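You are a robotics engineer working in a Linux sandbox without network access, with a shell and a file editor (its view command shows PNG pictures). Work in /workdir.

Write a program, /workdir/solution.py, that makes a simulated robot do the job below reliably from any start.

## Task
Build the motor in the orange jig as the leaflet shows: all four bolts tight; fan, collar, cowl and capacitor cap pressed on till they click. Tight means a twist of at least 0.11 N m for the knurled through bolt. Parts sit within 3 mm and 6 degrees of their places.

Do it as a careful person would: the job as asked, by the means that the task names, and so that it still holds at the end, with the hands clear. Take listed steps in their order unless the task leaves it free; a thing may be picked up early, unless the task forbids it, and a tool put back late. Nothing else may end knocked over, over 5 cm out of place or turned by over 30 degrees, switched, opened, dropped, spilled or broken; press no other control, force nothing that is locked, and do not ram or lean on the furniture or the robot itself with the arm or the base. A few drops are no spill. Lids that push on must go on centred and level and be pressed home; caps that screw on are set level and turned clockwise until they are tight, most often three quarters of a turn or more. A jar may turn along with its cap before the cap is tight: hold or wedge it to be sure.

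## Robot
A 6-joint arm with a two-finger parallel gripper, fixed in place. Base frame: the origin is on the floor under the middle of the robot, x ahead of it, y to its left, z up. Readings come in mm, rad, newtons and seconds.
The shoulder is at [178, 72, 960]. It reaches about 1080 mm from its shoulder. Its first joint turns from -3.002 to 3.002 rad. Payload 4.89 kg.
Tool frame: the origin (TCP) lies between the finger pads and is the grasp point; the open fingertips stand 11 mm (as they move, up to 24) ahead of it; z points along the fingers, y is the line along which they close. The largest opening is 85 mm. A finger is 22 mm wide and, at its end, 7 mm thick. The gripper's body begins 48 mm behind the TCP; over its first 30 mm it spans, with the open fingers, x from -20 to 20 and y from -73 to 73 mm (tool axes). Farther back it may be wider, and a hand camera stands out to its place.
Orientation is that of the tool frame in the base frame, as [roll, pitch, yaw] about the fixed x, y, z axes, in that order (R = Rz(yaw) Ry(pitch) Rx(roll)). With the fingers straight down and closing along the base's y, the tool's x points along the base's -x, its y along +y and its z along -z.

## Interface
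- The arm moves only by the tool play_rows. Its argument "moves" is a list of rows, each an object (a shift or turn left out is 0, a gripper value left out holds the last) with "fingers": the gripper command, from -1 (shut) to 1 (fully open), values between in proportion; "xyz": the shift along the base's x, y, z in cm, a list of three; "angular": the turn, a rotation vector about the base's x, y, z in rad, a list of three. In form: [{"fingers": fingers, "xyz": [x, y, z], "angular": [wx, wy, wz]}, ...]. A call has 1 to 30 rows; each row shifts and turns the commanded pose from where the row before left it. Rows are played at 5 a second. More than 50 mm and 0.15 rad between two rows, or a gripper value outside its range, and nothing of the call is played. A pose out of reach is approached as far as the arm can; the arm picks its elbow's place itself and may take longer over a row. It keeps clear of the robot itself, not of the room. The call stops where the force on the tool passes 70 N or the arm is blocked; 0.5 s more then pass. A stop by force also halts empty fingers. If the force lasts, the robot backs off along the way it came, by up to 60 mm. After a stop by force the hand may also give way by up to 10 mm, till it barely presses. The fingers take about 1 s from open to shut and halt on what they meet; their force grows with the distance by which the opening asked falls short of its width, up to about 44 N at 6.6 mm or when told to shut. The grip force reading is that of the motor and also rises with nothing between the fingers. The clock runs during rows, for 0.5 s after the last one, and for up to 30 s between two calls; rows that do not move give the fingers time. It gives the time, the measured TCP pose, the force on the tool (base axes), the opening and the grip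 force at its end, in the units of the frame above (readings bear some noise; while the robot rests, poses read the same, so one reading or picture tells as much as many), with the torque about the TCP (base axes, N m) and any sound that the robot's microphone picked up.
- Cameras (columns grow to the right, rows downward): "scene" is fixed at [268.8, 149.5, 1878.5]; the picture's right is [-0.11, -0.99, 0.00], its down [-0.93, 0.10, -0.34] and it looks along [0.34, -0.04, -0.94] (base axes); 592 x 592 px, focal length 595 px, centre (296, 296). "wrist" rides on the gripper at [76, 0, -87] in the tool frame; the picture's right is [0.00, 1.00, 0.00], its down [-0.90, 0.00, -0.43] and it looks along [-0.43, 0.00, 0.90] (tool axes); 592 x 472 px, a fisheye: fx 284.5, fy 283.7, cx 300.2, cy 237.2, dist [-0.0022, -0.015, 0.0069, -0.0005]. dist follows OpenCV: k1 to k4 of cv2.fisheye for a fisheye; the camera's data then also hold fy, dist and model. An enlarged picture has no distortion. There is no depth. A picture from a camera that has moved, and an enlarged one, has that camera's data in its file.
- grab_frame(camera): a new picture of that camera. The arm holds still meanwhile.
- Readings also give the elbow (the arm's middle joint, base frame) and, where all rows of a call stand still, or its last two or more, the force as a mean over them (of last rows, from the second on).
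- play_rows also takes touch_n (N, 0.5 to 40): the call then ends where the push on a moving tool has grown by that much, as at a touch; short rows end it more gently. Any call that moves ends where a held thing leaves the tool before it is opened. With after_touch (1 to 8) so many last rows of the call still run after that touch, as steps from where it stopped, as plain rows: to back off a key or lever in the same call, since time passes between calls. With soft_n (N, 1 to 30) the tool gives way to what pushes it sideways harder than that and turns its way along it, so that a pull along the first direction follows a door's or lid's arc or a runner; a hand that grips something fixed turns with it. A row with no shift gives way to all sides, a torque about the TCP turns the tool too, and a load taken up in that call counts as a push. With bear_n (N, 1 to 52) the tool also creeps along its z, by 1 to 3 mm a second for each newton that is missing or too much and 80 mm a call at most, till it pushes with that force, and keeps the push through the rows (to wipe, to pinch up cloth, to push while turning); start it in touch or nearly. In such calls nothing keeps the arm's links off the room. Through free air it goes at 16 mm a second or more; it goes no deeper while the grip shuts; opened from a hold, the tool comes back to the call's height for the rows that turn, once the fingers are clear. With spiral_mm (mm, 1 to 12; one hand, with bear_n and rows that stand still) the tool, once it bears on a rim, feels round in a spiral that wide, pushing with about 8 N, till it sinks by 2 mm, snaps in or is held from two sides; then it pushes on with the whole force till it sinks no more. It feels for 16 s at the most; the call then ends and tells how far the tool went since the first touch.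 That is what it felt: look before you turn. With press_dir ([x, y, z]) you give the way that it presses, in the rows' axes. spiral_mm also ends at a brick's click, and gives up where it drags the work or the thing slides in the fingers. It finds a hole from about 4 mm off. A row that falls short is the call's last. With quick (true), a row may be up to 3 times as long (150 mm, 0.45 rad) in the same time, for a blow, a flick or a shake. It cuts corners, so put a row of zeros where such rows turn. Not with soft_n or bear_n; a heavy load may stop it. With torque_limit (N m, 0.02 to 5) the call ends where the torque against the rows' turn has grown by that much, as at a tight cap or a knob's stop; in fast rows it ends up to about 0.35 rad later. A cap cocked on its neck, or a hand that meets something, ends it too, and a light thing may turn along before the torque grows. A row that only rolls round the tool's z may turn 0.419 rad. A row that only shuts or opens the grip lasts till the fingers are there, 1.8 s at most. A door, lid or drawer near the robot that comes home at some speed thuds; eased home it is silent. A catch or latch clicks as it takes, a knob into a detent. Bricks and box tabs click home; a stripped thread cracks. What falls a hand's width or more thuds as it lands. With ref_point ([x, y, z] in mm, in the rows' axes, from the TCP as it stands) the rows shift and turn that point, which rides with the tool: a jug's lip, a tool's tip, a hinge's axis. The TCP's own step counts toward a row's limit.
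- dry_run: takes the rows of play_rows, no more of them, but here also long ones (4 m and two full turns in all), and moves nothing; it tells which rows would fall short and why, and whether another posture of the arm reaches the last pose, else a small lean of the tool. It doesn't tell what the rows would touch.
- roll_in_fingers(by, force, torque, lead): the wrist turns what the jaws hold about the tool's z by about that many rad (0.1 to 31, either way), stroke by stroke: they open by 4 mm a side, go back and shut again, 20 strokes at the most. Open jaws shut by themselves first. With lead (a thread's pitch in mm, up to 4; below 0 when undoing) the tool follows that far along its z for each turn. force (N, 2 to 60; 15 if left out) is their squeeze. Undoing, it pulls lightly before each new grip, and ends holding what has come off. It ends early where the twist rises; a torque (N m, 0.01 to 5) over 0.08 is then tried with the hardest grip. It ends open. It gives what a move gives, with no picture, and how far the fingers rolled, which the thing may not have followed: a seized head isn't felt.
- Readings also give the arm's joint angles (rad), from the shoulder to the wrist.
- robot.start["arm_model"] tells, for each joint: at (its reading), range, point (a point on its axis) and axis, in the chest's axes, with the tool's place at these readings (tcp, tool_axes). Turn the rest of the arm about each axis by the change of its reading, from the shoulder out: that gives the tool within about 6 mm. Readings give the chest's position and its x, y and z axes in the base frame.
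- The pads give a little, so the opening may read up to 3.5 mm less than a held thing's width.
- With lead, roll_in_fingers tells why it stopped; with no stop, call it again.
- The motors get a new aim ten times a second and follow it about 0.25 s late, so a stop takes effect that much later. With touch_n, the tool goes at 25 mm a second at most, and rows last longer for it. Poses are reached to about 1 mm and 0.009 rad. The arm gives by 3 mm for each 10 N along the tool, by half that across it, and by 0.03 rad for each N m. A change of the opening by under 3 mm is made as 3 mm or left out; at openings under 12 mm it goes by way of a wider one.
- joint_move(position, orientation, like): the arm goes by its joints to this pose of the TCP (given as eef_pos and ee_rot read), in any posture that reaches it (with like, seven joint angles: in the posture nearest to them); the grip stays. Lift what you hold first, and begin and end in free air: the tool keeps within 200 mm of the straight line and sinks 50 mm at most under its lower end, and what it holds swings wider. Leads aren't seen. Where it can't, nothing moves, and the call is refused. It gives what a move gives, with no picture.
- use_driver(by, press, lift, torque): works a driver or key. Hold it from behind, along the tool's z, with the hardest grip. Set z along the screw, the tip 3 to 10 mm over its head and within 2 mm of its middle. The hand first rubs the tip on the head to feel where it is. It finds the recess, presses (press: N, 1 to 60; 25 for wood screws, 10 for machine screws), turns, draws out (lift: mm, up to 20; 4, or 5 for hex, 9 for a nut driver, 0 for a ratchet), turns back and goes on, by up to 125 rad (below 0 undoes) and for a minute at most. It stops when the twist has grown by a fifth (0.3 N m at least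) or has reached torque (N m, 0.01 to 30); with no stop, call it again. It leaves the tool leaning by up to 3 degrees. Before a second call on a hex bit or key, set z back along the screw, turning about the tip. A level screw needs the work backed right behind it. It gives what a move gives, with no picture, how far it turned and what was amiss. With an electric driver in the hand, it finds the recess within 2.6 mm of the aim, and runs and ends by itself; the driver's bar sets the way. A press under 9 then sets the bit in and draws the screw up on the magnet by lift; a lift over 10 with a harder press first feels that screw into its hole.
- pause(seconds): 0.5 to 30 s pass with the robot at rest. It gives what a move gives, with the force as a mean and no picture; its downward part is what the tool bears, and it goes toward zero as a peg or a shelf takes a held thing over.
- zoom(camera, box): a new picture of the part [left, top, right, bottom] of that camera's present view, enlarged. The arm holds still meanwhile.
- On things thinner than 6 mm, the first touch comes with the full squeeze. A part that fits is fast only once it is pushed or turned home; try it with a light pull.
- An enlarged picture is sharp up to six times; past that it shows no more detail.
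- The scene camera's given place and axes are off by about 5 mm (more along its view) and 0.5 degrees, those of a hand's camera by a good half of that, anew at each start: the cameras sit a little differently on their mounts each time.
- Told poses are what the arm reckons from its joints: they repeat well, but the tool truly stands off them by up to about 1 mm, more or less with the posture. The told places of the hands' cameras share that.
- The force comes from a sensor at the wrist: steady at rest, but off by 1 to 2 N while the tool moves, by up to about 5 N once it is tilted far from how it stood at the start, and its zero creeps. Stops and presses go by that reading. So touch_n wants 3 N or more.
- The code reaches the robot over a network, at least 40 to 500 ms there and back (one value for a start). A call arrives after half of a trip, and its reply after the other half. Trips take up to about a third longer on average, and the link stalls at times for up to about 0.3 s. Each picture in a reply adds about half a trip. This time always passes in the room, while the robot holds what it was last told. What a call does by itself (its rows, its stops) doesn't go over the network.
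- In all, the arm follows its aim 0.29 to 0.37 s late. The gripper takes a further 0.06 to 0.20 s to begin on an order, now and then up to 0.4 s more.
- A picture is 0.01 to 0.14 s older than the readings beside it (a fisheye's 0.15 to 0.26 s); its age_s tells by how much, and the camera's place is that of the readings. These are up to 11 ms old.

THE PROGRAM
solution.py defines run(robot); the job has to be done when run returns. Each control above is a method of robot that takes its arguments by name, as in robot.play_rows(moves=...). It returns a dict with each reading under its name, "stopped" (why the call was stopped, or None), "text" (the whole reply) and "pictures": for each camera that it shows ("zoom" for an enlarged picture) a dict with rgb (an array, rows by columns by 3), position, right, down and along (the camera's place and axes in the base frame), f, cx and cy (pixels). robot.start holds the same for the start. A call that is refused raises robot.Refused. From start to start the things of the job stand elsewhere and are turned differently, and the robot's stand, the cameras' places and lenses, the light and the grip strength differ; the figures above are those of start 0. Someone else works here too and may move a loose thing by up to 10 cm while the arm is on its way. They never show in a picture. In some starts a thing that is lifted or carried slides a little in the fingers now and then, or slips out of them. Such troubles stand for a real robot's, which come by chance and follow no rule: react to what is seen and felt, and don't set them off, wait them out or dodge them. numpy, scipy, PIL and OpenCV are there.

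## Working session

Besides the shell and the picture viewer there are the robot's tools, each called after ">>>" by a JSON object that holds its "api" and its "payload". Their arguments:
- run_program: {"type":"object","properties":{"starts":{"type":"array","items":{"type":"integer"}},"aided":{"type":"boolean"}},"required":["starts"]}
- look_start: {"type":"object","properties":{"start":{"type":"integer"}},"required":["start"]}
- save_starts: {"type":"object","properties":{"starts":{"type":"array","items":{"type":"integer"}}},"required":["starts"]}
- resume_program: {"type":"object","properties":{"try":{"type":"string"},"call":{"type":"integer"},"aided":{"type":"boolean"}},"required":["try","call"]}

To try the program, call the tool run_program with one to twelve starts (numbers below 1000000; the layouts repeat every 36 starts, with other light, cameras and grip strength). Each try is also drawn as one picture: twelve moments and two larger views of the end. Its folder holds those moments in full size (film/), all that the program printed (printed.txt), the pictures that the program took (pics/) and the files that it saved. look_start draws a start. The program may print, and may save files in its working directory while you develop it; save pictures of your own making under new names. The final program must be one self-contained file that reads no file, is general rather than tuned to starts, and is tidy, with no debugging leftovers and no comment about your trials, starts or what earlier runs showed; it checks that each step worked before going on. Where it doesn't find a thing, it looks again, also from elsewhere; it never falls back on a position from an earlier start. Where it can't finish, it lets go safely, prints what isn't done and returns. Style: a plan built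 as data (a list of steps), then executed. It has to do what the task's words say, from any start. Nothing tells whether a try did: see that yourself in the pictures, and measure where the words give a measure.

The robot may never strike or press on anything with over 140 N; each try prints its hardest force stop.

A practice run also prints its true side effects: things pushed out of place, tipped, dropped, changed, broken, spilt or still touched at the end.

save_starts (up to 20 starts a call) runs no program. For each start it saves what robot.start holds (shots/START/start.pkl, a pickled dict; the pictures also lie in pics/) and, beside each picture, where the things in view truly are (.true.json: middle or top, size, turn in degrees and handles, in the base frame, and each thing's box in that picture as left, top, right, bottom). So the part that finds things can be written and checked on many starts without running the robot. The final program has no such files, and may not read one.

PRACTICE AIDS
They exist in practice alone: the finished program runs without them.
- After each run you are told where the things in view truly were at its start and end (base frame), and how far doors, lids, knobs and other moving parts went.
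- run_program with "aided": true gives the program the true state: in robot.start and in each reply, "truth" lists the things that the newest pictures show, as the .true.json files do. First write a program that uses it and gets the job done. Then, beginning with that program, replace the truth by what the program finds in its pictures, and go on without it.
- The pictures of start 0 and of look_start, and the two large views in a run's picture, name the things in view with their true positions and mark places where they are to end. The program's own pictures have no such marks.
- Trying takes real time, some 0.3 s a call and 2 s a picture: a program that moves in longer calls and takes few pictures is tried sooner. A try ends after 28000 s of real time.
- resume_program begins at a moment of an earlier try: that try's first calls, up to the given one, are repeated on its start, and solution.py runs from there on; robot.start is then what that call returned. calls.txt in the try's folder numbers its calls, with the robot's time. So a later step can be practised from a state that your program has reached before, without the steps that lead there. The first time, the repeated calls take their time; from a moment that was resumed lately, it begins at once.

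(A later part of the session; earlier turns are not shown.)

>>> {"api": "run_program", "payload": {"starts": [20,21,22,23,24,25,26,27], "aided": false}}

```text
start 20: the program ran to its end; ended at 1224 s after 455 calls; force stops 0; side effects: none; picture: runs/045_start20/film.png
truly, at the start (base frame, mm): front end shield middle [249.0, 520.0, 749.0], turned 50.0 degrees; ball bearing middle [651.0, 172.0, 744.0], turned -26.0 degrees; teal motor stator middle [460.0, 653.0, 777.0], turned -20.0 degrees; motor rotor middle [352.0, 584.0, 760.0], turned 120.0 degrees; brass spacer sleeve middle [379.0, 325.0, 749.0], turned -161.0 degrees; ball bearing middle [739.0, 196.0, 744.0], turned -149.0 degrees; red fibre washer middle [538.0, 186.0, 755.0], turned -58.0 degrees; rear end shield middle [183.0, 737.0, 750.0], turned -135.0 degrees; white run capacitor middle [372.0, 395.0, 767.0], turned 31.0 degrees; knurled through bolt middle [641.0, 434.0, 790.0], turned -45.0 degrees; knurled through bolt middle [663.0, 412.0, 790.0], turned -45.0 degrees; knurled through bolt middle [686.0, 389.0, 790.0], turned -45.0 degrees; knurled through bolt middle [709.0, 366.0, 790.0], turned -45.0 degrees; white cooling fan middle [551.0, 326.0, 751.0], turned -100.0 degrees; black fan collar middle [590.0, 238.0, 744.0], turned -143.0 degrees; teal fan cowl middle [299.0, 934.0, 769.0], turned -159.0 degrees
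truly, at the end (base frame, mm): front end shield middle [424.0, 523.0, 783.0], turned 45.0 degrees; teal motor stator middle [432.0, 515.0, 819.0], turned -46.0 degrees; rear end shield middle [424.0, 523.0, 860.0], turned -136.0 degrees; white run capacitor middle [469.0, 478.0, 818.0], turned 135.0 degrees; knurled through bolt middle [471.0, 523.0, 824.0], turned -3.0 degrees; knurled through bolt middle [424.0, 570.0, 824.0], turned -1.0 degrees; knurled through bolt middle [377.0, 524.0, 824.0], turned 5.0 degrees; knurled through bolt middle [424.0, 477.0, 824.0], turned -38.0 degrees; white cooling fan middle [425.0, 524.0, 884.0], turned -70.0 degrees; teal fan cowl middle [424.0, 523.0, 882.0], turned 134.0 degrees; black capacitor cap middle [469.0, 478.0, 846.0], turned -26.0 degrees; motor leaflet middle [685.0, 714.0, 873.0], turned -45.0 degrees; washer rest middle [538.0, 186.0, 747.0], turned -58.0 degrees
The motor is built.

start 21: the program ran to its end; ended at 1249 s after 476 calls; force stops 0; side effects: none; picture: runs/045_start21/film.png
truly, at the start (base frame, mm): front end shield middle [604.0, -145.0, 749.0], turned -39.0 degrees; ball bearing middle [362.0, -455.0, 744.0], turned -57.0 degrees; teal motor stator middle [729.0, -273.0, 777.0], turned -123.0 degrees; motor rotor middle [545.0, -523.0, 760.0], turned 168.0 degrees; brass spacer sleeve middle [411.0, -341.0, 749.0], turned 130.0 degrees; ball bearing middle [254.0, -362.0, 744.0], turned 102.0 degrees; red fibre washer middle [254.0, -546.0, 755.0], turned -148.0 degrees; rear end shield middle [789.0, -35.0, 750.0], turned 138.0 degrees; white run capacitor middle [338.0, -284.0, 767.0], turned 20.0 degrees; knurled through bolt middle [470.0, -535.0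, 790.0], turned -135.0 degrees; knurled through bolt middle [447.0, -557.0, 790.0], turned -135.0 degrees; knurled through bolt middle [424.0, -580.0, 790.0], turned -135.0 degrees; knurled through bolt middle [402.0, -602.0, 790.0], turned -135.0 degrees; white cooling fan middle [641.0, -435.0, 751.0], turned -48.0 degrees; black fan collar middle [584.0, -240.0, 744.0], turned 154.0 degrees; teal fan cowl middle [922.0, -161.0, 769.0], turned -157.0 degrees
truly, at the end (base frame, mm): teal motor stator middle [551.0, -326.0, 819.0], turned -134.0 degrees; rear end shield middle [559.0, -318.0, 860.0], turned 135.0 degrees; knurled through bolt middle [559.0, -364.0, 824.0], turned -92.0 degrees; knurled through bolt middle [605.0, -318.0, 824.0], turned -90.0 degrees; knurled through bolt middle [558.0, -271.0, 824.0], turned -79.0 degrees; knurled through bolt middle [512.0, -318.0, 824.0], turned -128.0 degrees; white cooling fan middle [558.0, -318.0, 884.0], turned 0.0 degrees; teal fan cowl middle [559.0, -318.0, 882.0], turned 135.0 degrees; black capacitor cap middle [514.0, -363.0, 846.0], turned -148.0 degrees; motor leaflet middle [821.0, -522.0, 873.0], turned -132.0 degrees; washer rest middle [254.0, -546.0, 747.0], turned -148.0 degrees
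The motor is built.

start 22: the program ran to its end; ended at 1246 s after 400 calls; force stops 0; side effects: none; picture: runs/045_start22/film.png
truly, at the start (base frame, mm): front end shield middle [390.0, 658.0, 749.0], turned -53.0 degrees; ball bearing middle [350.0, 527.0, 744.0], turned -9.0 degrees; teal motor stator middle [445.0, 770.0, 777.0], turned 144.0 degrees; motor rotor middle [557.0, 649.0, 760.0], turned -66.0 degrees; brass spacer sleeve middle [659.0, 462.0, 749.0], turned -17.0 degrees; ball bearing middle [613.0, 418.0, 744.0], turned -96.0 degrees; red fibre washer middle [704.0, 272.0, 755.0], turned -80.0 degrees; rear end shield middle [216.0, 735.0, 750.0], turned -49.0 degrees; white run capacitor middle [619.0, 587.0, 767.0], turned 177.0 degrees; knurled through bolt middle [711.0, 505.0, 790.0], turned -45.0 degrees; knurled through bolt middle [734.0, 482.0, 790.0], turned -45.0 degrees; knurled through bolt middle [757.0, 460.0, 790.0], turned -45.0 degrees; knurled through bolt middle [779.0, 437.0, 790.0], turned -45.0 degrees; white cooling fan middle [466.0, 477.0, 751.0], turned 1.0 degrees; black fan collar middle [684.0, 641.0, 744.0], turned 53.0 degrees; teal fan cowl middle [321.0, 912.0, 769.0], turned -95.0 degrees
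truly, at the end (base frame, mm): front end shield middle [495.0, 594.0, 783.0], turned -45.0 degrees; teal motor stator middle [503.0, 586.0, 819.0], turned -45.0 degrees; rear end shield middle [495.0, 594.0, 860.0], turned -45.0 degrees; white run capacitor middle [540.0, 550.0, 818.0], turned -153.0 degrees; knurled through bolt middle [541.0, 594.0, 824.0], turned 1.0 degrees; knurled through bolt middle [495.0, 641.0, 824.0], turned -7.0 degrees; knurled through bolt middle [448.0, 594.0, 824.0], turned -6.0 degrees; knurled through bolt middle [495.0, 548.0, 824.0], turned -20.0 degrees; white cooling fan middle [495.0, 595.0, 884.0], turned 0.0 degrees; teal fan cowl middle [495.0, 594.0, 882.0], turned -135.0 degrees; black capacitor cap middle [540.0, 550.0, 846.0], turned 141.0 degrees; motor leaflet middle [653.0, 857.0, 873.0], turned -44.0 degrees; washer rest middle [704.0, 272.0, 747.0], turned -80.0 degrees
The motor is built.

start 23: the program ran to its end; ended at 1256 s after 465 calls; force stops 0; side effects: none; picture: runs/045_start23/film.png
truly, at the start (base frame, mm): front end shield middle [211.0, 653.0, 749.0], turned 11.0 degrees; ball bearing middle [740.0, 315.0, 744.0], turned -162.0 degrees; teal motor stator middle [339.0, 724.0, 777.0], turned -63.0 degrees; motor rotor middle [320.0, 492.0, 760.0], turned 1.0 degrees; brass spacer sleeve middle [437.0, 466.0, 749.0], turned -158.0 degrees; ball bearing middle [627.0, 336.0, 744.0], turned -70.0 degrees; red fibre washer middle [586.0, 251.0, 755.0], turned -30.0 degrees; rear end shield middle [103.0, 832.0, 750.0], turned -85.0 degrees; white run capacitor middle [497.0, 433.0, 767.0], turned 49.0 degrees; knurled through bolt middle [641.0, 505.0, 790.0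], turned -45.0 degrees; knurled through bolt middle [663.0, 482.0, 790.0], turned -45.0 degrees; knurled through bolt middle [686.0, 460.0, 790.0], turned -45.0 degrees; knurled through bolt middle [709.0, 437.0, 790.0], turned -45.0 degrees; white cooling fan middle [593.0, 442.0, 751.0], turned -139.0 degrees; black fan collar middle [703.0, 248.0, 744.0], turned 131.0 degrees; teal fan cowl middle [354.0, 949.0, 769.0], turned 58.0 degrees
truly, at the end (base frame, mm): front end shield middle [424.0, 594.0, 783.0], turned -45.0 degrees; teal motor stator middle [432.0, 586.0, 819.0], turned -45.0 degrees; rear end shield middle [424.0, 594.0, 860.0], turned -136.0 degrees; white run capacitor middle [469.0, 549.0, 818.0], turned 155.0 degrees; knurled through bolt middle [471.0, 594.0, 824.0], turned -4.0 degrees; knurled through bolt middle [425.0, 641.0, 824.0], turned 2.0 degrees; knurled through bolt middle [378.0, 594.0, 824.0], turned 12.0 degrees; knurled through bolt middle [424.0, 547.0, 824.0], turned -39.0 degrees; white cooling fan middle [425.0, 594.0, 884.0], turned -124.0 degrees; teal fan cowl middle [424.0, 594.0, 882.0], turned 45.0 degrees; black capacitor cap middle [469.0, 549.0, 846.0], turned 120.0 degrees; motor leaflet middle [687.0, 675.0, 873.0], turned -47.0 degrees; washer rest middle [586.0, 251.0, 747.0], turned -30.0 degrees
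rotor: a part slipped out of the fingers
rear bearing: the bearing is not where it was
The motor is built.

start 24: the program ran to its end; ended at 1163 s after 438 calls; force stops 0; side effects: none; picture: runs/045_start24/film.png
truly, at the start (base frame, mm): front end shield middle [292.0, 498.0, 749.0], turned 134.0 degrees; ball bearing middle [454.0, 660.0, 744.0], turned -1.0 degrees; teal motor stator middle [344.0, 630.0, 777.0], turned -53.0 degrees; motor rotor middle [507.0, 535.0, 766.0], turned 144.0 degrees; brass spacer sleeve middle [675.0, 352.0, 749.0], turned -142.0 degrees; ball bearing middle [678.0, 541.0, 744.0], turned -39.0 degrees; red fibre washer middle [558.0, 243.0, 755.0], turned -47.0 degrees; rear end shield middle [141.0, 722.0, 750.0], turned -177.0 degrees; white run capacitor middle [559.0, 388.0, 767.0], turned -130.0 degrees; knurled through bolt middle [711.0, 434.0, 790.0], turned -45.0 degrees; knurled through bolt middle [734.0, 412.0, 790.0], turned -45.0 degrees; knurled through bolt middle [757.0, 389.0, 790.0], turned -45.0 degrees; knurled through bolt middle [779.0, 366.0, 790.0], turned -45.0 degrees; white cooling fan middle [741.0, 235.0, 751.0], turned 78.0 degrees; black fan collar middle [507.0, 352.0, 744.0], turned 114.0 degrees; teal fan cowl middle [235.0, 871.0, 769.0], turned 134.0 degrees
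truly, at the end (base frame, mm): front end shield middle [495.0, 523.0, 783.0], turned 136.0 degrees; teal motor stator middle [503.0, 515.0, 819.0], turned -44.0 degrees; rear end shield middle [495.0, 523.0, 860.0], turned 136.0 degrees; white run capacitor middle [541.0, 479.0, 818.0], turned -29.0 degrees; knurled through bolt middle [542.0, 524.0, 824.0], turned -8.0 degrees; knurled through bolt middle [494.0, 570.0, 824.0], turned -5.0 degrees; knurled through bolt middle [448.0, 523.0, 824.0], turned 28.0 degrees; knurled through bolt middle [496.0, 477.0, 824.0], turned -41.0 degrees; white cooling fan middle [495.0, 523.0, 884.0], turned 109.0 degrees; teal fan cowl middle [495.0, 523.0, 882.0], turned 135.0 degrees; black capacitor cap middle [541.0, 479.0, 846.0], turned 153.0 degrees; washer rest middle [558.0, 243.0, 747.0], turned -47.0 degrees; motor leaflet middle [644.0, 803.0, 873.0], turned -48.0 degrees
fan: the fan is not where it was
The motor is built.

start 25: the program ran to its end; ended at 1274 s after 477 calls; force stops 0; side effects: none; picture: runs/045_start25/film.png
truly, at the start (base frame, mm): front end shield middle [213.0, 684.0, 749.0], turned 53.0 degrees; ball bearing middle [577.0, 317.0, 744.0], turned -140.0 degrees; teal motor stator middle [392.0, 713.0, 777.0], turned 6.0 degrees; motor rotor middle [841.0, 281.0, 760.0], turned -126.0 degrees; brass spacer sleeve middle [649.0, 417.0, 749.0], turned -94.0 degrees; ball bearing middle [811.0, 442.0, 744.0], turned -128.0 degrees; red fibre washer middle [507.0, 295.0, 755.0], turned -36.0 degrees; rear end shield middle [337.0, 508.0, 750.0], turned -50.0 degrees; white run capacitor middle [883.0, 536.0, 767.0], turned 77.0 degrees; knurled through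 bolt middle [676.0, 470.0, 790.0], turned -45.0 degrees; knurled through bolt middle [699.0, 447.0, 790.0], turned -45.0 degrees; knurled through bolt middle [721.0, 424.0, 790.0], turned -45.0 degrees; knurled through bolt middle [744.0, 402.0, 790.0], turned -45.0 degrees; white cooling fan middle [545.0, 491.0, 751.0], turned -105.0 degrees; black fan collar middle [449.0, 455.0, 744.0], turned -67.0 degrees; teal fan cowl middle [119.0, 788.0, 769.0], turned -148.0 degrees
truly, at the end (base frame, mm): front end shield middle [459.0, 559.0, 783.0], turned 45.0 degrees; teal motor stator middle [467.0, 551.0, 819.0], turned -45.0 degrees; rear end shield middle [460.0, 559.0, 860.0], turned -45.0 degrees; knurled through bolt middle [506.0, 559.0, 824.0], turned -6.0 degrees; knurled through bolt middle [460.0, 606.0, 824.0], turned -3.0 degrees; knurled through bolt middle [413.0, 559.0, 824.0], turned 3.0 degrees; knurled through bolt middle [459.0, 512.0, 824.0], turned -35.0 degrees; white cooling fan middle [460.0, 560.0, 884.0], turned 180.0 degrees; teal fan cowl middle [460.0, 559.0, 882.0], turned 135.0 degrees; black capacitor cap middle [504.0, 515.0, 846.0], turned 172.0 degrees; washer rest middle [507.0, 295.0, 747.0], turned -36.0 degrees; motor leaflet middle [613.0, 839.0, 873.0], turned -38.0 degrees
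stator: a part slipped out of the fingers
The motor is built.

start 26: the program ran to its end; ended at 1195 s after 456 calls; force stops 0; side effects: none; picture: runs/045_start26/film.png
truly, at the start (base frame, mm): front end shield middle [510.0, 759.0, 749.0], turned -133.0 degrees; ball bearing middle [575.0, 411.0, 744.0], turned 58.0 degrees; teal motor stator middle [362.0, 565.0, 777.0], turned 76.0 degrees; motor rotor middle [650.0, 672.0, 760.0], turned -121.0 degrees; brass spacer sleeve middle [741.0, 224.0, 749.0], turned -99.0 degrees; ball bearing middle [830.0, 332.0, 744.0], turned -34.0 degrees; red fibre washer middle [720.0, 303.0, 755.0], turned -52.0 degrees; rear end shield middle [112.0, 830.0, 750.0], turned 167.0 degrees; white run capacitor middle [616.0, 360.0, 767.0], turned 180.0 degrees; knurled through bolt middle [711.0, 505.0, 790.0], turned -45.0 degrees; knurled through bolt middle [734.0, 482.0, 790.0], turned -45.0 degrees; knurled through bolt middle [757.0, 460.0, 790.0], turned -45.0 degrees; knurled through bolt middle [779.0, 437.0, 790.0], turned -45.0 degrees; white cooling fan middle [465.0, 471.0, 751.0], turned 53.0 degrees; black fan collar middle [572.0, 533.0, 744.0], turned 66.0 degrees; teal fan cowl middle [281.0, 778.0, 769.0], turned 4.0 degrees
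truly, at the end (base frame, mm): front end shield middle [495.0, 594.0, 783.0], turned -135.0 degrees; teal motor stator middle [503.0, 587.0, 819.0], turned -45.0 degrees; rear end shield middle [495.0, 595.0, 860.0], turned 135.0 degrees; white run capacitor middle [540.0, 551.0, 818.0], turned -59.0 degrees; knurled through bolt middle [542.0, 595.0, 824.0], turned 148.0 degrees; knurled through bolt middle [495.0, 641.0, 824.0], turned 3.0 degrees; knurled through bolt middle [448.0, 594.0, 824.0], turned 18.0 degrees; knurled through bolt middle [495.0, 548.0, 824.0], turned -45.0 degrees; white cooling fan middle [495.0, 595.0, 884.0], turned 52.0 degrees; teal fan cowl middle [495.0, 595.0, 882.0], turned -45.0 degrees; black capacitor cap middle [540.0, 551.0, 846.0], turned 109.0 degrees; motor leaflet middle [732.0, 815.0, 873.0], turned -48.0 degrees; washer rest middle [720.0, 303.0, 747.0], turned -52.0 degrees
bolt 1: a part slipped out of the fingers
collar: the collar is not where it was
cowl: a part slipped out of the fingers
The motor is built.

start 27: the program ran to its end; ended at 1221 s after 437 calls; force stops 0; side effects: none; picture: runs/045_start27/film.png
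truly, at the start (base frame, mm): front end shield middle [281.0, 542.0, 749.0], turned 70.0 degrees; ball bearing middle [418.0, 512.0, 744.0], turned 19.0 degrees; teal motor stator middle [498.0, 618.0, 777.0], turned -28.0 degrees; motor rotor middle [925.0, 401.0, 760.0], turned 62.0 degrees; brass spacer sleeve middle [881.0, 353.0, 749.0], turned -131.0 degrees; ball bearing middle [434.0, 343.0, 744.0], turned 18.0 degrees; red fibre washer middle [638.0, 175.0, 755.0], turned -71.0 degrees; rear end shield middle [220.0, 679.0, 750.0], turned 140.0 degrees; white run capacitor middle [733.0, 245.0, 767.0], turned 178.0 degrees; knurled through bolt middle [747.0, 399.0, 790.0], turned -45.0 degrees; knurled through bolt middle [769.0, 376.0, 790.0], turned -45.0 degrees; knurled through bolt middle [792.0, 354.0, 790.0], turned -45.0 degrees; knurled through bolt middle [814.0, 331.0, 790.0], turned -45.0 degrees; white cooling fan middle [589.0, 375.0, 751.0], turned -63.0 degrees; black fan collar middle [543.0, 277.0, 744.0], turned -29.0 degrees; teal fan cowl middle [334.0, 775.0, 769.0], turned 92.0 degrees
truly, at the end (base frame, mm): front end shield middle [530.0, 489.0, 783.0], turned 45.0 degrees; teal motor stator middle [538.0, 481.0, 819.0], turned -45.0 degrees; rear end shield middle [530.0, 489.0, 860.0], turned 135.0 degrees; white run capacitor middle [575.0, 444.0, 818.0], turned -63.0 degrees; knurled through bolt middle [577.0, 489.0, 824.0], turned -11.0 degrees; knurled through bolt middle [530.0, 535.0, 824.0], turned 5.0 degrees; knurled through bolt middle [483.0, 489.0, 824.0], turned 22.0 degrees; knurled through bolt middle [530.0, 442.0, 824.0], turned -46.0 degrees; white cooling fan middle [530.0, 489.0, 884.0], turned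 -79.0 degrees; teal fan cowl middle [530.0, 489.0, 882.0], turned 45.0 degrees; black capacitor cap middle [575.0, 444.0, 846.0], turned 112.0 degrees; motor leaflet middle [692.0, 727.0, 873.0], turned -35.0 degrees; washer rest middle [638.0, 175.0, 747.0], turned -71.0 degrees
The motor is built.
```

View /workdir/runs/045_start26/film.png

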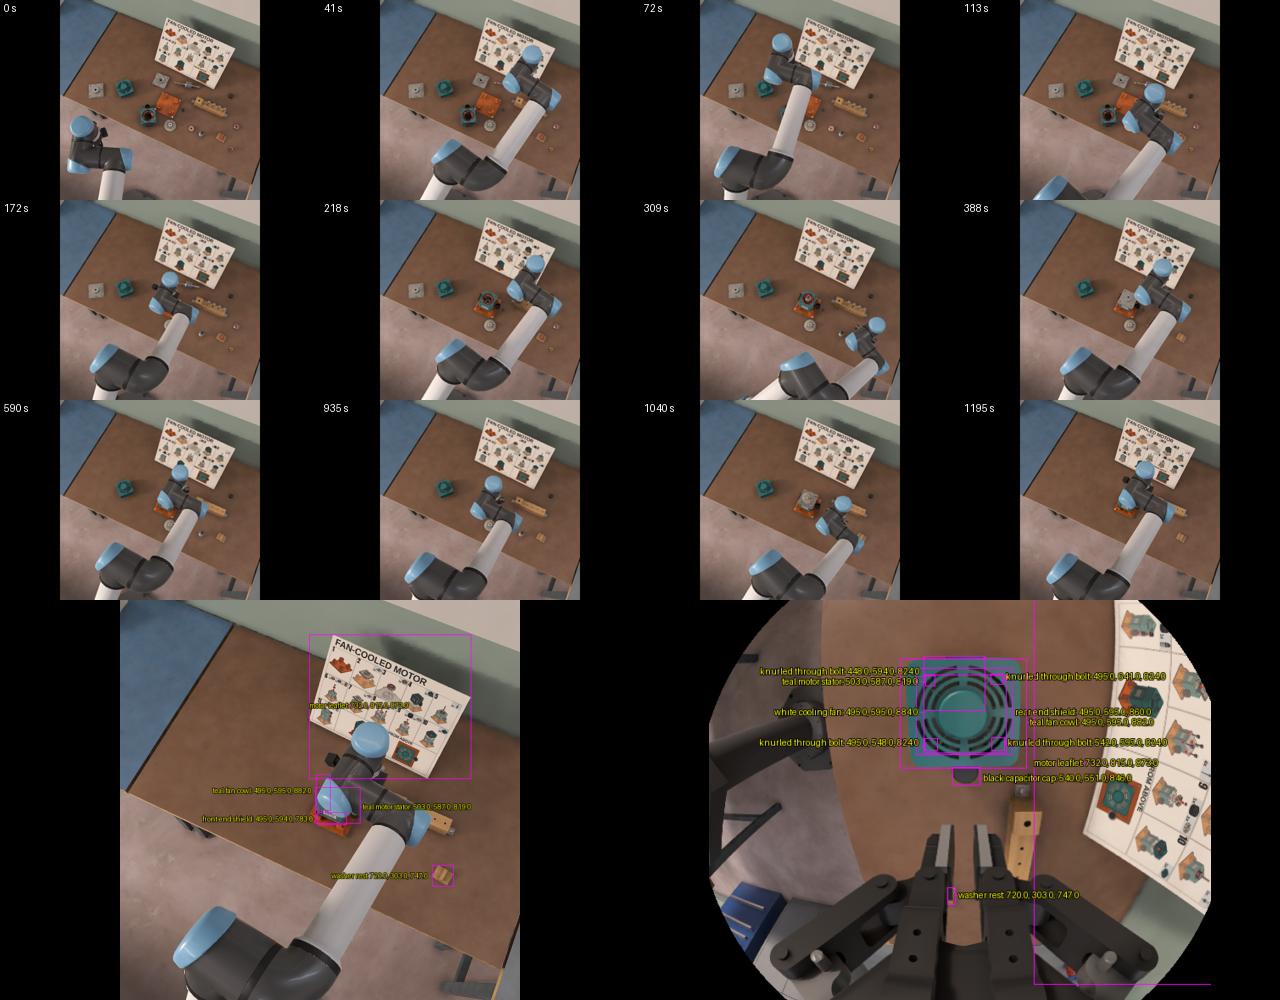

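```bash
cd /workdir; ls runs/045_start26/film; df -h /workdir | tail -1
```

```text
00_0s.png
01_41s.png
02_72s.png
03_113s.png
04_172s.png
05_218s.png
06_309s.png
07_388s.png
08_590s.png
09_935s.png
10_1040s.png
11_1195s.png
/dev/vda        252G   15G   67G  18% /
```

```bash
cd /workdir; cat src/c_vision.py
```

```text
from b_shapes import *  # dev

# ---------------------------------------------------------------- pictures


def ramp(value, low, high):
    return np.clip((value - low) / (high - low), 0, 1)


def sample(image, pixels):
    """The image's values between pixels; zero outside it."""
    flat = pixels.reshape(-1, 2).astype(np.float32)
    grid = np.pad(flat, ((0, -len(flat) % 512), (0, 0))).reshape(-1, 512, 2)
    values = cv2.remap(image, grid, None, cv2.INTER_LINEAR).reshape(grid.size // 2, -1)[:len(flat)]
    return values.reshape(pixels.shape[:-1] + image.shape[2:])


def told_pose(picture):
    u, _, vt = np.linalg.svd(np.array([picture["right"], picture["down"], picture["along"]]).T)
    return pose(picture["position"], u @ vt)


def screened(screens, points, eye):
    """Whether any of the screens, each a pose and its solids, stands between each point and the eye."""
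    blocked = np.zeros(len(points), bool)
    for frame, solids in screens:
        blocked |= hidden(solids, apply(inverse(frame), points), apply(inverse(frame), eye))
    return blocked


class View:
    """A pinhole picture from a camera at this pose. `screens` are the things that may be in the way."""

    def __init__(self, picture, camera, screens=()):
        self.camera, self.screens = camera, list(screens)
        self.f, self.centre = picture["f"], np.array([picture["cx"], picture["cy"]]) - 0.5
        self.rgb = picture["rgb"]
        self.tones = np.sqrt(self.rgb.astype(np.float32) / 255 + 0.02)
        self.smooth = cv2.GaussianBlur(self.tones, (0, 0), 0.8)
        self.cache = {}

    @property
    def eye(self):
        return self.camera[:3, 3]

    def pixels(self, points):
        seen = (points - self.eye) @ self.camera[:3, :3]
        return seen[..., :2] / np.maximum(seen[..., 2:], 1.0) * self.f + self.centre

    def on_level(self, pixels, z):
        rays = np.concatenate([(pixels - self.centre) / self.f, np.ones(pixels.shape[:-1] + (1,))], -1)
        rays = rays @ self.camera[:3, :3].T
        return self.eye + rays * ((z - self.eye[2]) / np.minimum(rays[..., 2], -0.05))[..., None]

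    def grain(self, point):
        """The size of a pixel at this point."""
        return max((point - self.eye) @ self.camera[:3, 2], 1.0) / self.f

    def shows(self, points, border=3):
        pixels = self.pixels(points)
        seen = ((pixels > border) & (pixels < np.array(self.rgb.shape[1::-1]) - 1 - border)).all(-1)
        return seen & ~screened(self.screens, points, self.eye)

    def directions(self, blur):
        """Per pixel, the doubled direction of the edge there, of length up to 1."""
        if blur not in self.cache:
            image = cv2.GaussianBlur(self.tones, (0, 0), blur)
            gx, gy = (cv2.Sobel(image, cv2.CV_32F, *d) * (blur + 0.5) / 8 for d in ((1, 0), (0, 1)))
            xx, yy, xy = (gx * gx).sum(2), (gy * gy).sum(2), (gx * gy).sum(2)
            power = xx + yy + 1e-9
            weight = 1 / (power + 0.035 * np.sqrt(power))
            self.cache[blur] = np.dstack([(xx - yy) * weight, 2 * xy * weight])
        return self.cache[blur]

    def colour(self, name):
        """How far each pixel has this colour, judged against the brown of the table."""
        if "grey" not in self.cache:
            log = np.log(self.rgb.astype(np.float32) + 8)
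            tone = np.dstack([log.mean(2), log[..., 0] - log[..., 1], log[..., 1] - log[..., 2]])
            some = tone[::6, ::6].reshape(-1, 3)
            brown = some[(some[:, 1] > 0.1) & (some[:, 1] < 0.48) & (some[:, 2] > 0.08) & (some[:, 2] < 0.42)]
            light, red, yellow = np.moveaxis(tone - np.median(brown if len(brown) > 100 else some, 0), 2, 0)
            teal = ramp(red, -0.36, -0.5)
            grey = ramp(red, -0.08, -0.16) * ramp(yellow, 0.04, -0.04) * (1 - teal)
            dark = ramp(light, -0.25, -0.65)
            self.cache.update(
                grey=grey, teal=teal, dark=dark, pale=grey * ramp(light, 0.0, 0.2),
                black=np.maximum(grey * ramp(light, 0.3, 0.05), ramp(light, -0.5, -0.8)),
                red=ramp(red, 0.15, 0.35) * ramp(yellow, 0.16, 0.04),
                orange=ramp(red, 0.1, 0.22) * ramp(yellow, 0.06, 0.16),
                wood=ramp(yellow, 0.04, 0.1) * ramp(red, 0.16, 0.08) * ramp(light, -0.1, 0.1),
                brass=ramp(yellow, 0.08, 0.25) * ramp(red, 0.3, 0.18))
        return 1 - self.cache[name[4:]] if name.startswith("not ") else self.cache[name]

    def bare(self, near):
        """Which pixels show none of the known things, these being about as far off as that point."""
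        bare = np.ones(self.rgb.shape[:2], np.float32)
        for frame, solids in self.screens[1:]:
            for solid in solids:
                cv2.fillConvexPoly(bare, cv2.convexHull(self.pixels(apply(frame, surface(solid))).astype(np.int32)), 0)
        return cv2.erode(bare, np.ones((int(6 / self.grain(near)) + 1,) * 2))

    def spots(self, colours, foot, cell, count, apart=False):
        """The likeliest places, at this level, for the middle of these rings of colour: (score, place).
        With `apart`, the innermost colour counts only beside the known things."""
        size = np.array(self.rgb.shape[1::-1]) - 1
        middle = self.on_level(size / 2, foot)
        half = int(min(np.abs(self.on_level(size * np.array([[0, 0], [0, 1], [1, 0], [1, 1]]), foot) - middle).max(), 250 * (1 + cell / 2)) / cell)
        corner, scores = middle - [half * cell, half * cell, 0], 1.0
        lens = np.array([[self.f, 0, self.centre[0]], [0, self.f, self.centre[1]], [0, 0, 1]]) @ self.camera[:3, :3].T
        for k, (z, inner, outer, name) in enumerate(colours):
            image = self.colour(name) * (self.bare(middle) if apart and not k else 1)
            warp = lens @ np.c_[[cell, 0, 0], [0, cell, 0], corner + z * UP - self.eye]
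            plan = cv2.warpPerspective(image, warp, (2 * half, 2 * half), flags=cv2.INTER_LINEAR | cv2.WARP_INVERSE_MAP)
            marks = cell * np.arange(-int(outer / cell) - 1, int(outer / cell) + 2)
            radius = np.hypot(*np.meshgrid(marks, marks))
            weights = ramp(radius, inner - cell / 2, inner + cell / 2) * ramp(radius, outer + cell / 2, outer - cell / 2)
            scores = scores * cv2.filter2D(plan, -1, weights / weights.sum())
        rows, columns = np.nonzero((scores == cv2.dilate(scores, np.ones((15, 15)))) & (scores > 0.08))
        return [(scores[rows[k], columns[k]], corner + cell * np.array([columns[k], rows[k], 0]))
                for k in np.argsort(-scores[rows, columns])[:count]]

    def edges_of(self, shape, at):
        """The shape's edge points that this picture shows, their directions (base frame) and their share of all.
        The rings of a lying shape are seen edge on; of their points that fall together only one counts."""
        edges = shape.outline(apply(inverse(at), self.eye))
        if lean_of(at) > LYING:
            cells = np.round(self.pixels(apply(at, edges[:, :3])) * self.grain(at[:3, 3]) / 1.5) @ [1, 1e4]
            edges = edges[np.sort(np.unique(cells, return_index=True)[1])]
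        points, along = apply(at, edges[:, :3]), edges[:, 3:] @ at[:3, :3].T
        seen = self.shows(points)
        return points[seen], along[seen], seen.mean() if len(seen) else 0.0

    def across(self, points, along):
        step = unit(self.pixels(points + 0.05 * along) - self.pixels(points))
        return np.stack([step[..., 1], -step[..., 0]], -1)

    def match(self, points, along, shifts, blur):
        """How well these edges agree with the picture, for each shift."""
        nx, ny = self.across(points, along).T
        found = sample(self.directions(blur), self.pixels(points + shifts[:, None]))
        return (found[..., 0] * (nx * nx - ny * ny) + found[..., 1] * 2 * nx * ny).mean(1)

    def nearest_edges(self, points, along, reach):
        """Where the picture has an edge within so many pixels across each point, and whether it is a clear one."""
        start, normal = self.pixels(points), self.across(points, along)
        steps = np.arange(-reach - 1, reach + 1.01, 0.5)
        profile = sample(self.smooth, start[:, None] + steps[:, None] * normal[:, None])
        slope, steps = np.linalg.norm(profile[:, 2:] - profile[:, :-2], axis=-1), steps[1:-1]
        peak = (slope[:, 1:-1] >= slope[:, :-2]) & (slope[:, 1:-1] >= slope[:, 2:])
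        best = (peak * np.sqrt(slope[:, 1:-1]) * np.exp(-(steps[1:-1] / reach) ** 2)).argmax(1) + 1
        k = np.arange(len(best))
        before, top, after = slope[k, best - 1], slope[k, best], slope[k, best + 1]
        offset = steps[best] + np.clip(0.25 * (before - after) / np.minimum(before - 2 * top + after, -1e-6), -0.5, 0.5)
        return start + offset[:, None] * normal, normal, peak[k, best - 1] & (top > 0.008)


def grid(span, step, axes=np.eye(3)[:2]):
    """Shifts along these axes, up to the span on each."""
    marks = [np.arange(-np.ceil(s / step), np.ceil(s / step) + 1) * step for s in np.broadcast_to(span, len(axes))]
    return np.stack(np.meshgrid(*marks), -1).reshape(-1, len(axes)) @ axes


def search(views, shape, guesses, span, axes=np.eye(3)[:2], keep=1):
    """The best of these poses, shifted by up to the span so that the shape's edges match the pictures."""
    grains = np.array([view.grain(apply(guesses[0], [0, 0, shape.height / 2])) for view in views])
    pixels = np.max(span) / grains.min()
    blur = float(np.round(2 * np.clip(pixels / 10, 1, 4) if len(axes) < 3 else np.clip(pixels / 1.8, 2, 16)) / 2)
    shifts, found = grid(span, 1.2 * blur * grains.min(), axes), []
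    for guess in guesses:
        scores = np.zeros(len(shifts))
        for view in views:
            points, along, shown = view.edges_of(shape, guess)
            if len(points) > 8:
                some = slice(None, None, 1 + int(min(blur / 2, len(points) / 70)))
                scores += view.match(points[some], along[some], shifts, blur) * min(1.0, shown / 0.5)
        found.append((scores.max(), shifted(guess, shifts[scores.argmax()] * (scores.max() > 0))))
    best = [at for _, at in sorted(found, key=lambda item: -item[0])[:keep]]
    return [search(views, shape, [at], 1.5 * blur * grains.min(), axes)[0] for at in best] if blur > 1.5 else best


def nudged(start, change, pivot=np.zeros(3), axes=np.eye(3)):
    """The pose shifted by change[:3] and turned by change[3:] about the pivot, both along these axes."""
    spin = turn(axes @ change[3:])
    return pose(pivot + axes @ change[:3] + spin @ (start[:3, 3] - pivot), spin @ start[:3, :3])


def fit(views, shape, start, spread, axes=np.eye(3), reaches=(4, 3, 2)):
    """Draws the shape's edges onto those in the pictures. `spread` tells how far the start may be off (shifts
    and turns along the axes). Returns the pose and the share of the edges that were found where they should be."""
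    spread, change = np.array(spread, float), np.zeros(6)
    pivot, at, share = apply(start, [0, 0, shape.edges[:, 2].mean()]), start, 0.0
    for reach in reaches:
        found, count, shown = [], 0, 0.0
        for view in views:
            points, along, part = view.edges_of(shape, at)
            if len(points) > 8:
                pixels, normal, clear = view.nearest_edges(points, along, reach)
                found.append((view, apply(inverse(at), points[clear]), pixels[clear], normal[clear]))
                count, shown = count + len(points), max(shown, part)
        if sum(len(item[1]) for item in found) < 8:
            return start, 0.0

        def misses(change):
            trial = nudged(start, change, pivot, axes)
            return np.concatenate([((v.pixels(apply(trial, p)) - u) * n).sum(1) for v, p, u, n in found])

        change = settle(misses, change, spread, 0.2 * reach, 120 * len(found))
        at = nudged(start, change, pivot, axes)
        share = (np.abs(misses(change)) < 0.8).sum() / count * min(1.0, shown / 0.5)
    return at, share


def settle(misses, change, spread, tolerance, trust):
    """Least squares that pay little heed to misses beyond the tolerance."""
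    steps = np.diag(np.tile([1e-2] * 3 + [1e-4] * 3, len(change) // 6))
    for _ in range(4):
        miss = misses(change)
        slopes = np.stack([(misses(change + step) - miss) / step.sum() for step in steps], 1)
        weight = trust / len(miss) / (1 + (miss / tolerance) ** 2)
        change = change - np.linalg.solve(slopes.T @ (weight[:, None] * slopes) + np.diag(spread ** -2),
                                          slopes.T @ (weight * miss) + change / spread ** 2)
    return change


def calibrate(views, shape, start):
    """The error of the camera's mount, and the shape's pose, from several views of a thing that stands still."""
    spread, change = np.array([4, 4, 6, 0.01, 0.01, 0.01, 20, 20, 20, 0.001, 0.001, 0.1]), np.zeros(12)
    guesses, believed = [], [view.camera for view in views]
    for view in views:
        depths = [shifted(start, step * unit(view.eye - start[:3, 3])) for step in range(-15, 16, 3)]
        guesses.append(fit([view], shape, search([view], shape, depths, 8)[0], (5, 5, 5, 0.005, 0.005, 0.05))[0])
    for reach in (2, 3, 2):
        found = []
        for view, guess in zip(views, guesses):
            points, along, _ = view.edges_of(shape, guess)
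            pixels, normal, clear = view.nearest_edges(points, along, reach)
            found.append((view, apply(inverse(guess), points[clear]), pixels[clear], normal[clear]))

        def misses(change):
            at = nudged(start, change[6:], start[:3, 3])
            for view, camera in zip(views, believed):
                view.camera = camera @ nudged(np.eye(4), change[:6])
            return np.concatenate([((v.pixels(apply(at, p)) - u) * n).sum(1) for v, p, u, n in found])

        for tolerance in (10, 2, 0.7):
            change = settle(misses, change, spread, tolerance, 30 * len(views))
        share = (np.abs(misses(change)) < 1).mean()
        guesses = [nudged(start, change[6:], start[:3, 3])] * len(views)
    return nudged(np.eye(4), change[:6]), guesses[0], share
```

```bash
cd /workdir; cat src/e_finder.py; python3 - <<'E'
import ast,re,collections
src=open('solution.py').read(); tree=ast.parse(src)
words=collections.Counter(re.findall(r'[A-Za-z_]\w*',src))
defs=[n.name for n in ast.walk(tree) if isinstance(n,(ast.FunctionDef,ast.ClassDef))]+[t.id for n in tree.body if isinstance(n,ast.Assign) for t in ast.walk(n) if isinstance(t,ast.Name) and isinstance(t.ctx,ast.Store)]
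print('unused',[d for d in defs if words[d]<2])
for f in ast.walk(tree):
    if isinstance(f,ast.FunctionDef):
        st={n.id for n in ast.walk(f) if isinstance(n,ast.Name) and isinstance(n.ctx,ast.Store)}|{a.arg for a in f.args.args}
        ld={n.id for n in ast.walk(f) if isinstance(n,ast.Name) and isinstance(n.ctx,ast.Load)}
        u=st-ld-{'_','self'}
        if u: print(f.name,u)
attrs=collections.Counter((n.attr,type(n.ctx).__name__) for n in ast.walk(tree) if isinstance(n,ast.Attribute))
print('attrs never read',[a for a,c in attrs if c=='Store' and (a,'Load') not in attrs])
print('long',sum(len(l)>120 for l in src.split('\n')),sum(len(l)>125 for l in src.split('\n')))
E
```

```text
from d_bench import *  # dev

# ---------------------------------------------------------------- recognising things in pictures

FLAT, PROPPED = False, True
SHINY = 0.07  # the slender parts mirror what is round them, and show this much less of their edges


def on_its_side(shape, place, bearing):
    """The pose of a toppled thing whose thickest part rests on this place."""
    along, radius, slope, _ = shape.toppled
    axes = turn(bearing * UP) @ turn([0, QUARTER - slope, 0])
    return pose(place + radius * UP - along * axes[:, 2], axes)


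def laid_flat(shape, at, table):
    """The pose on the bare table that is most like this one."""
    if lean_of(at) < LYING:
        return upright(np.r_[at[:2, 3], table], yaw_of(at))
    return on_its_side(shape, np.r_[apply(at, [0, 0, shape.toppled[0]])[:2], table], np.arctan2(at[1, 2], at[0, 2]))


def freedom(shape, at, propped):
    """How far, and along which axes, a fit may move a resting thing; a propped one may lie higher and aslant."""
    rise, lean = (4, 0.1) if propped else (0.3, 0.002)
    if lean_of(at) < LYING:
        return (5, 5, rise, lean, lean, 0.1 if shape.period else 1e-4), np.eye(3)
    along = unit(at[:3, 2] * [1, 1, 0])
    return (5, 5, rise if propped else 0.03, 1e-4, lean if propped else 3e-4, 0.1), np.c_[along, np.cross(UP, along), UP]


def best_fit(views, shape, guesses, propped):
    return max((fit(views, shape, guess, *freedom(shape, guess, propped)) for guess in guesses), key=lambda item: item[1])


def fit_near(views, shape, at, span):
    """The best pose within the span of this one and at its level, and how well it explains the pictures."""
    return best_fit(views, shape, search(views, shape, [at], span), FLAT)


def examine(view, shape, place, lying):
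    """The pose of such a thing about this place that best explains the picture, and how well it does."""
    if lying:
        guesses = [on_its_side(shape, place, bearing) for bearing in np.arange(0, 2 * np.pi, 6 / shape.height)]
    else:
        guesses = [upright(place, yaw) for yaw in np.arange(0, shape.period or 1e-3, 4 / shape.radius)]
    return best_fit([view], shape, search([view], shape, guesses, 7 if lying else 3 + shape.radius / 15, keep=3), FLAT)


def likeness(view, shape, at, share):
    """How sure it is that the picture shows such a thing there. A lying one must also show its colour along its
    axis; the slender ones are shiny, and fewer of their edges are asked for."""
    if lean_of(at) < LYING:
        return share
    if not shape.toppled:
        return 0.0
    axis = apply(at, np.linspace(2, shape.height - 2, 16)[:, None] * UP)
    colour = cv2.blur(view.colour(shape.toppled[3][0][3]), (3, 3))
    colour = cv2.dilate(colour, np.ones((int(4 / view.grain(axis[8])) + 1,) * 2))
    coloured, bare = (sample(image, view.pixels(axis)) > 0.5 for image in (colour, view.bare(axis[8])))
    return share + (coloured * (0.2 + 0.15 * bare)).mean() - (0.15 if shape.slender else 0.35)


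def rivals(shape, at):
    """This pose and those that are easily mistaken for it: end for end, or turned by quarters."""
    if lean_of(at) > LYING:
        return [at, at @ pose([0, 0, 2 * shape.toppled[0]], turn([np.pi, 0, 0]))]
    return [at @ upright([0, 0, 0], k * QUARTER) for k in range(4 if shape.period > QUARTER else 1)]


def evidence(views, shape, at, share):
    """How many of the shape's edge points were found in the pictures."""
    return share * sum(len(view.edges_of(shape, at)[0]) for view in views)


def prop_up(views, shape, at, table):
    """The pose of a thing that may rest on others, and how well that explains the pictures. It may be nearer to
    the first picture's camera than `at`, and lean in the ways that this picture hardly shows."""
    lying, hull, found = lean_of(at) > LYING, shape.hull(), []
    middle = [0, 0, shape.toppled[0] if lying else shape.height]
    ray = unit(views[0].eye - apply(at, middle))
    ways = np.vstack([np.eye(3)[:2], 2 * ray])
    leans = grid((0.6, 0.3), 0.1, np.array([unit(np.cross(ray, at[:3, 2])), 0.45 * ray])) if lying else grid(0.4, 0.2)
    for best in rivals(shape, at):
        for span, some in ((9, leans), (3, leans[np.linalg.norm(leans, axis=1) < 0.3] / 3)):
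            guesses = [nudged(best, np.r_[0, 0, 0, lean], apply(best, middle)) for lean in some]
            guesses = [shifted(guess, ray * max(table + span - apply(guess, hull)[:, 2].min(), 0)) for guess in guesses]
            best, share = best_fit(views, shape, search(views, shape, guesses, span, ways, keep=6), PROPPED)
        found.append((best, share) if shape.toppled or lean_of(best) < LYING else (at, 0.0))
    return max(found, key=lambda item: evidence(views, shape, *item))


def tumbled(view, shape, place, levels):
    """The pose of a thing, seen about this place, that may lean far and lie at any of these levels."""
    ray, leans = (view.eye - place) / (view.eye - place)[2], grid(0.6, 0.24)
    guesses = [pose(place + (z - place[2]) * ray, turn(lean) @ turn(yaw * UP)) @ pose(-shape.colours[0][0] * UP)
               for z in levels for lean in leans[np.linalg.norm(leans, axis=1) < LYING]
               for yaw in np.arange(0, min(shape.period, QUARTER) or 1e-3, 8 / shape.radius)]
    at, share = best_fit([view], shape, search([view], shape, guesses, 16, keep=12), PROPPED)
    return at, share * (lean_of(at) < LYING)


def jig_in(view, levels):
    """The jig's pose, with its foot between these levels, and how well that explains the picture."""
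    shape, found = SHAPES["jig"], [(np.eye(4), 0.0)]
    for _, place in view.spots(shape.colours, np.mean(levels), 4, 3):
        ray = (view.eye - place) / (view.eye - place)[2]
        guesses = [upright(place + (z - place[2]) * ray, yaw)
                   for z in np.arange(*levels, 12 * view.grain(place)) for yaw in np.arange(0, QUARTER, 0.1)]
        found += [fit([view], shape, guess, (8, 8, 20, 0.002, 0.002, 0.1))
                  for guess in search([view], shape, guesses, 20, keep=3)]
    return max(found, key=lambda item: item[1])


def leaflet_in(views, frame):
    """The pose of the leaflet behind the jig: its white margin against the table."""
    margin = np.vstack([line((3, -200, 5), (3, 200, 5), 30)]
                       + [line((6, y, 10), (45, y, 72), 10) for y in (-205, 205)])[:, :3]
    outside = np.vstack([line((-9, -200, 0), (-9, 200, 0), 30)]
                        + [line((6, y, 10), (45, y, 72), 10) for y in (-222, 222)])[:, :3]
    shifts, best = grid((120, 250), 5, frame[:3, :2].T)[:, None], (0.0, None)
    for yaw in np.arange(-0.24, 0.25, 0.03):
        guess, scores = frame @ upright([240, 0, 0], yaw), 0
        for view in views:
            white, table = (sample(view.colour(name), view.pixels(apply(guess, points) + shifts))
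                            for name, points in (("pale", margin), ("not grey", outside)))
            scores = scores + (white * table).mean(1)
        if scores.max() > best[0]:
            best = scores.max(), shifted(guess, shifts[scores.argmax(), 0])
    return best[1] if best[0] > 0.3 else None
unused ['heading_of', 'run']
roll {'aside'}
enter {'share'}
survey {'step'}
leave {'step'}
attrs never read ['reply', 'force']
long 18 4
```

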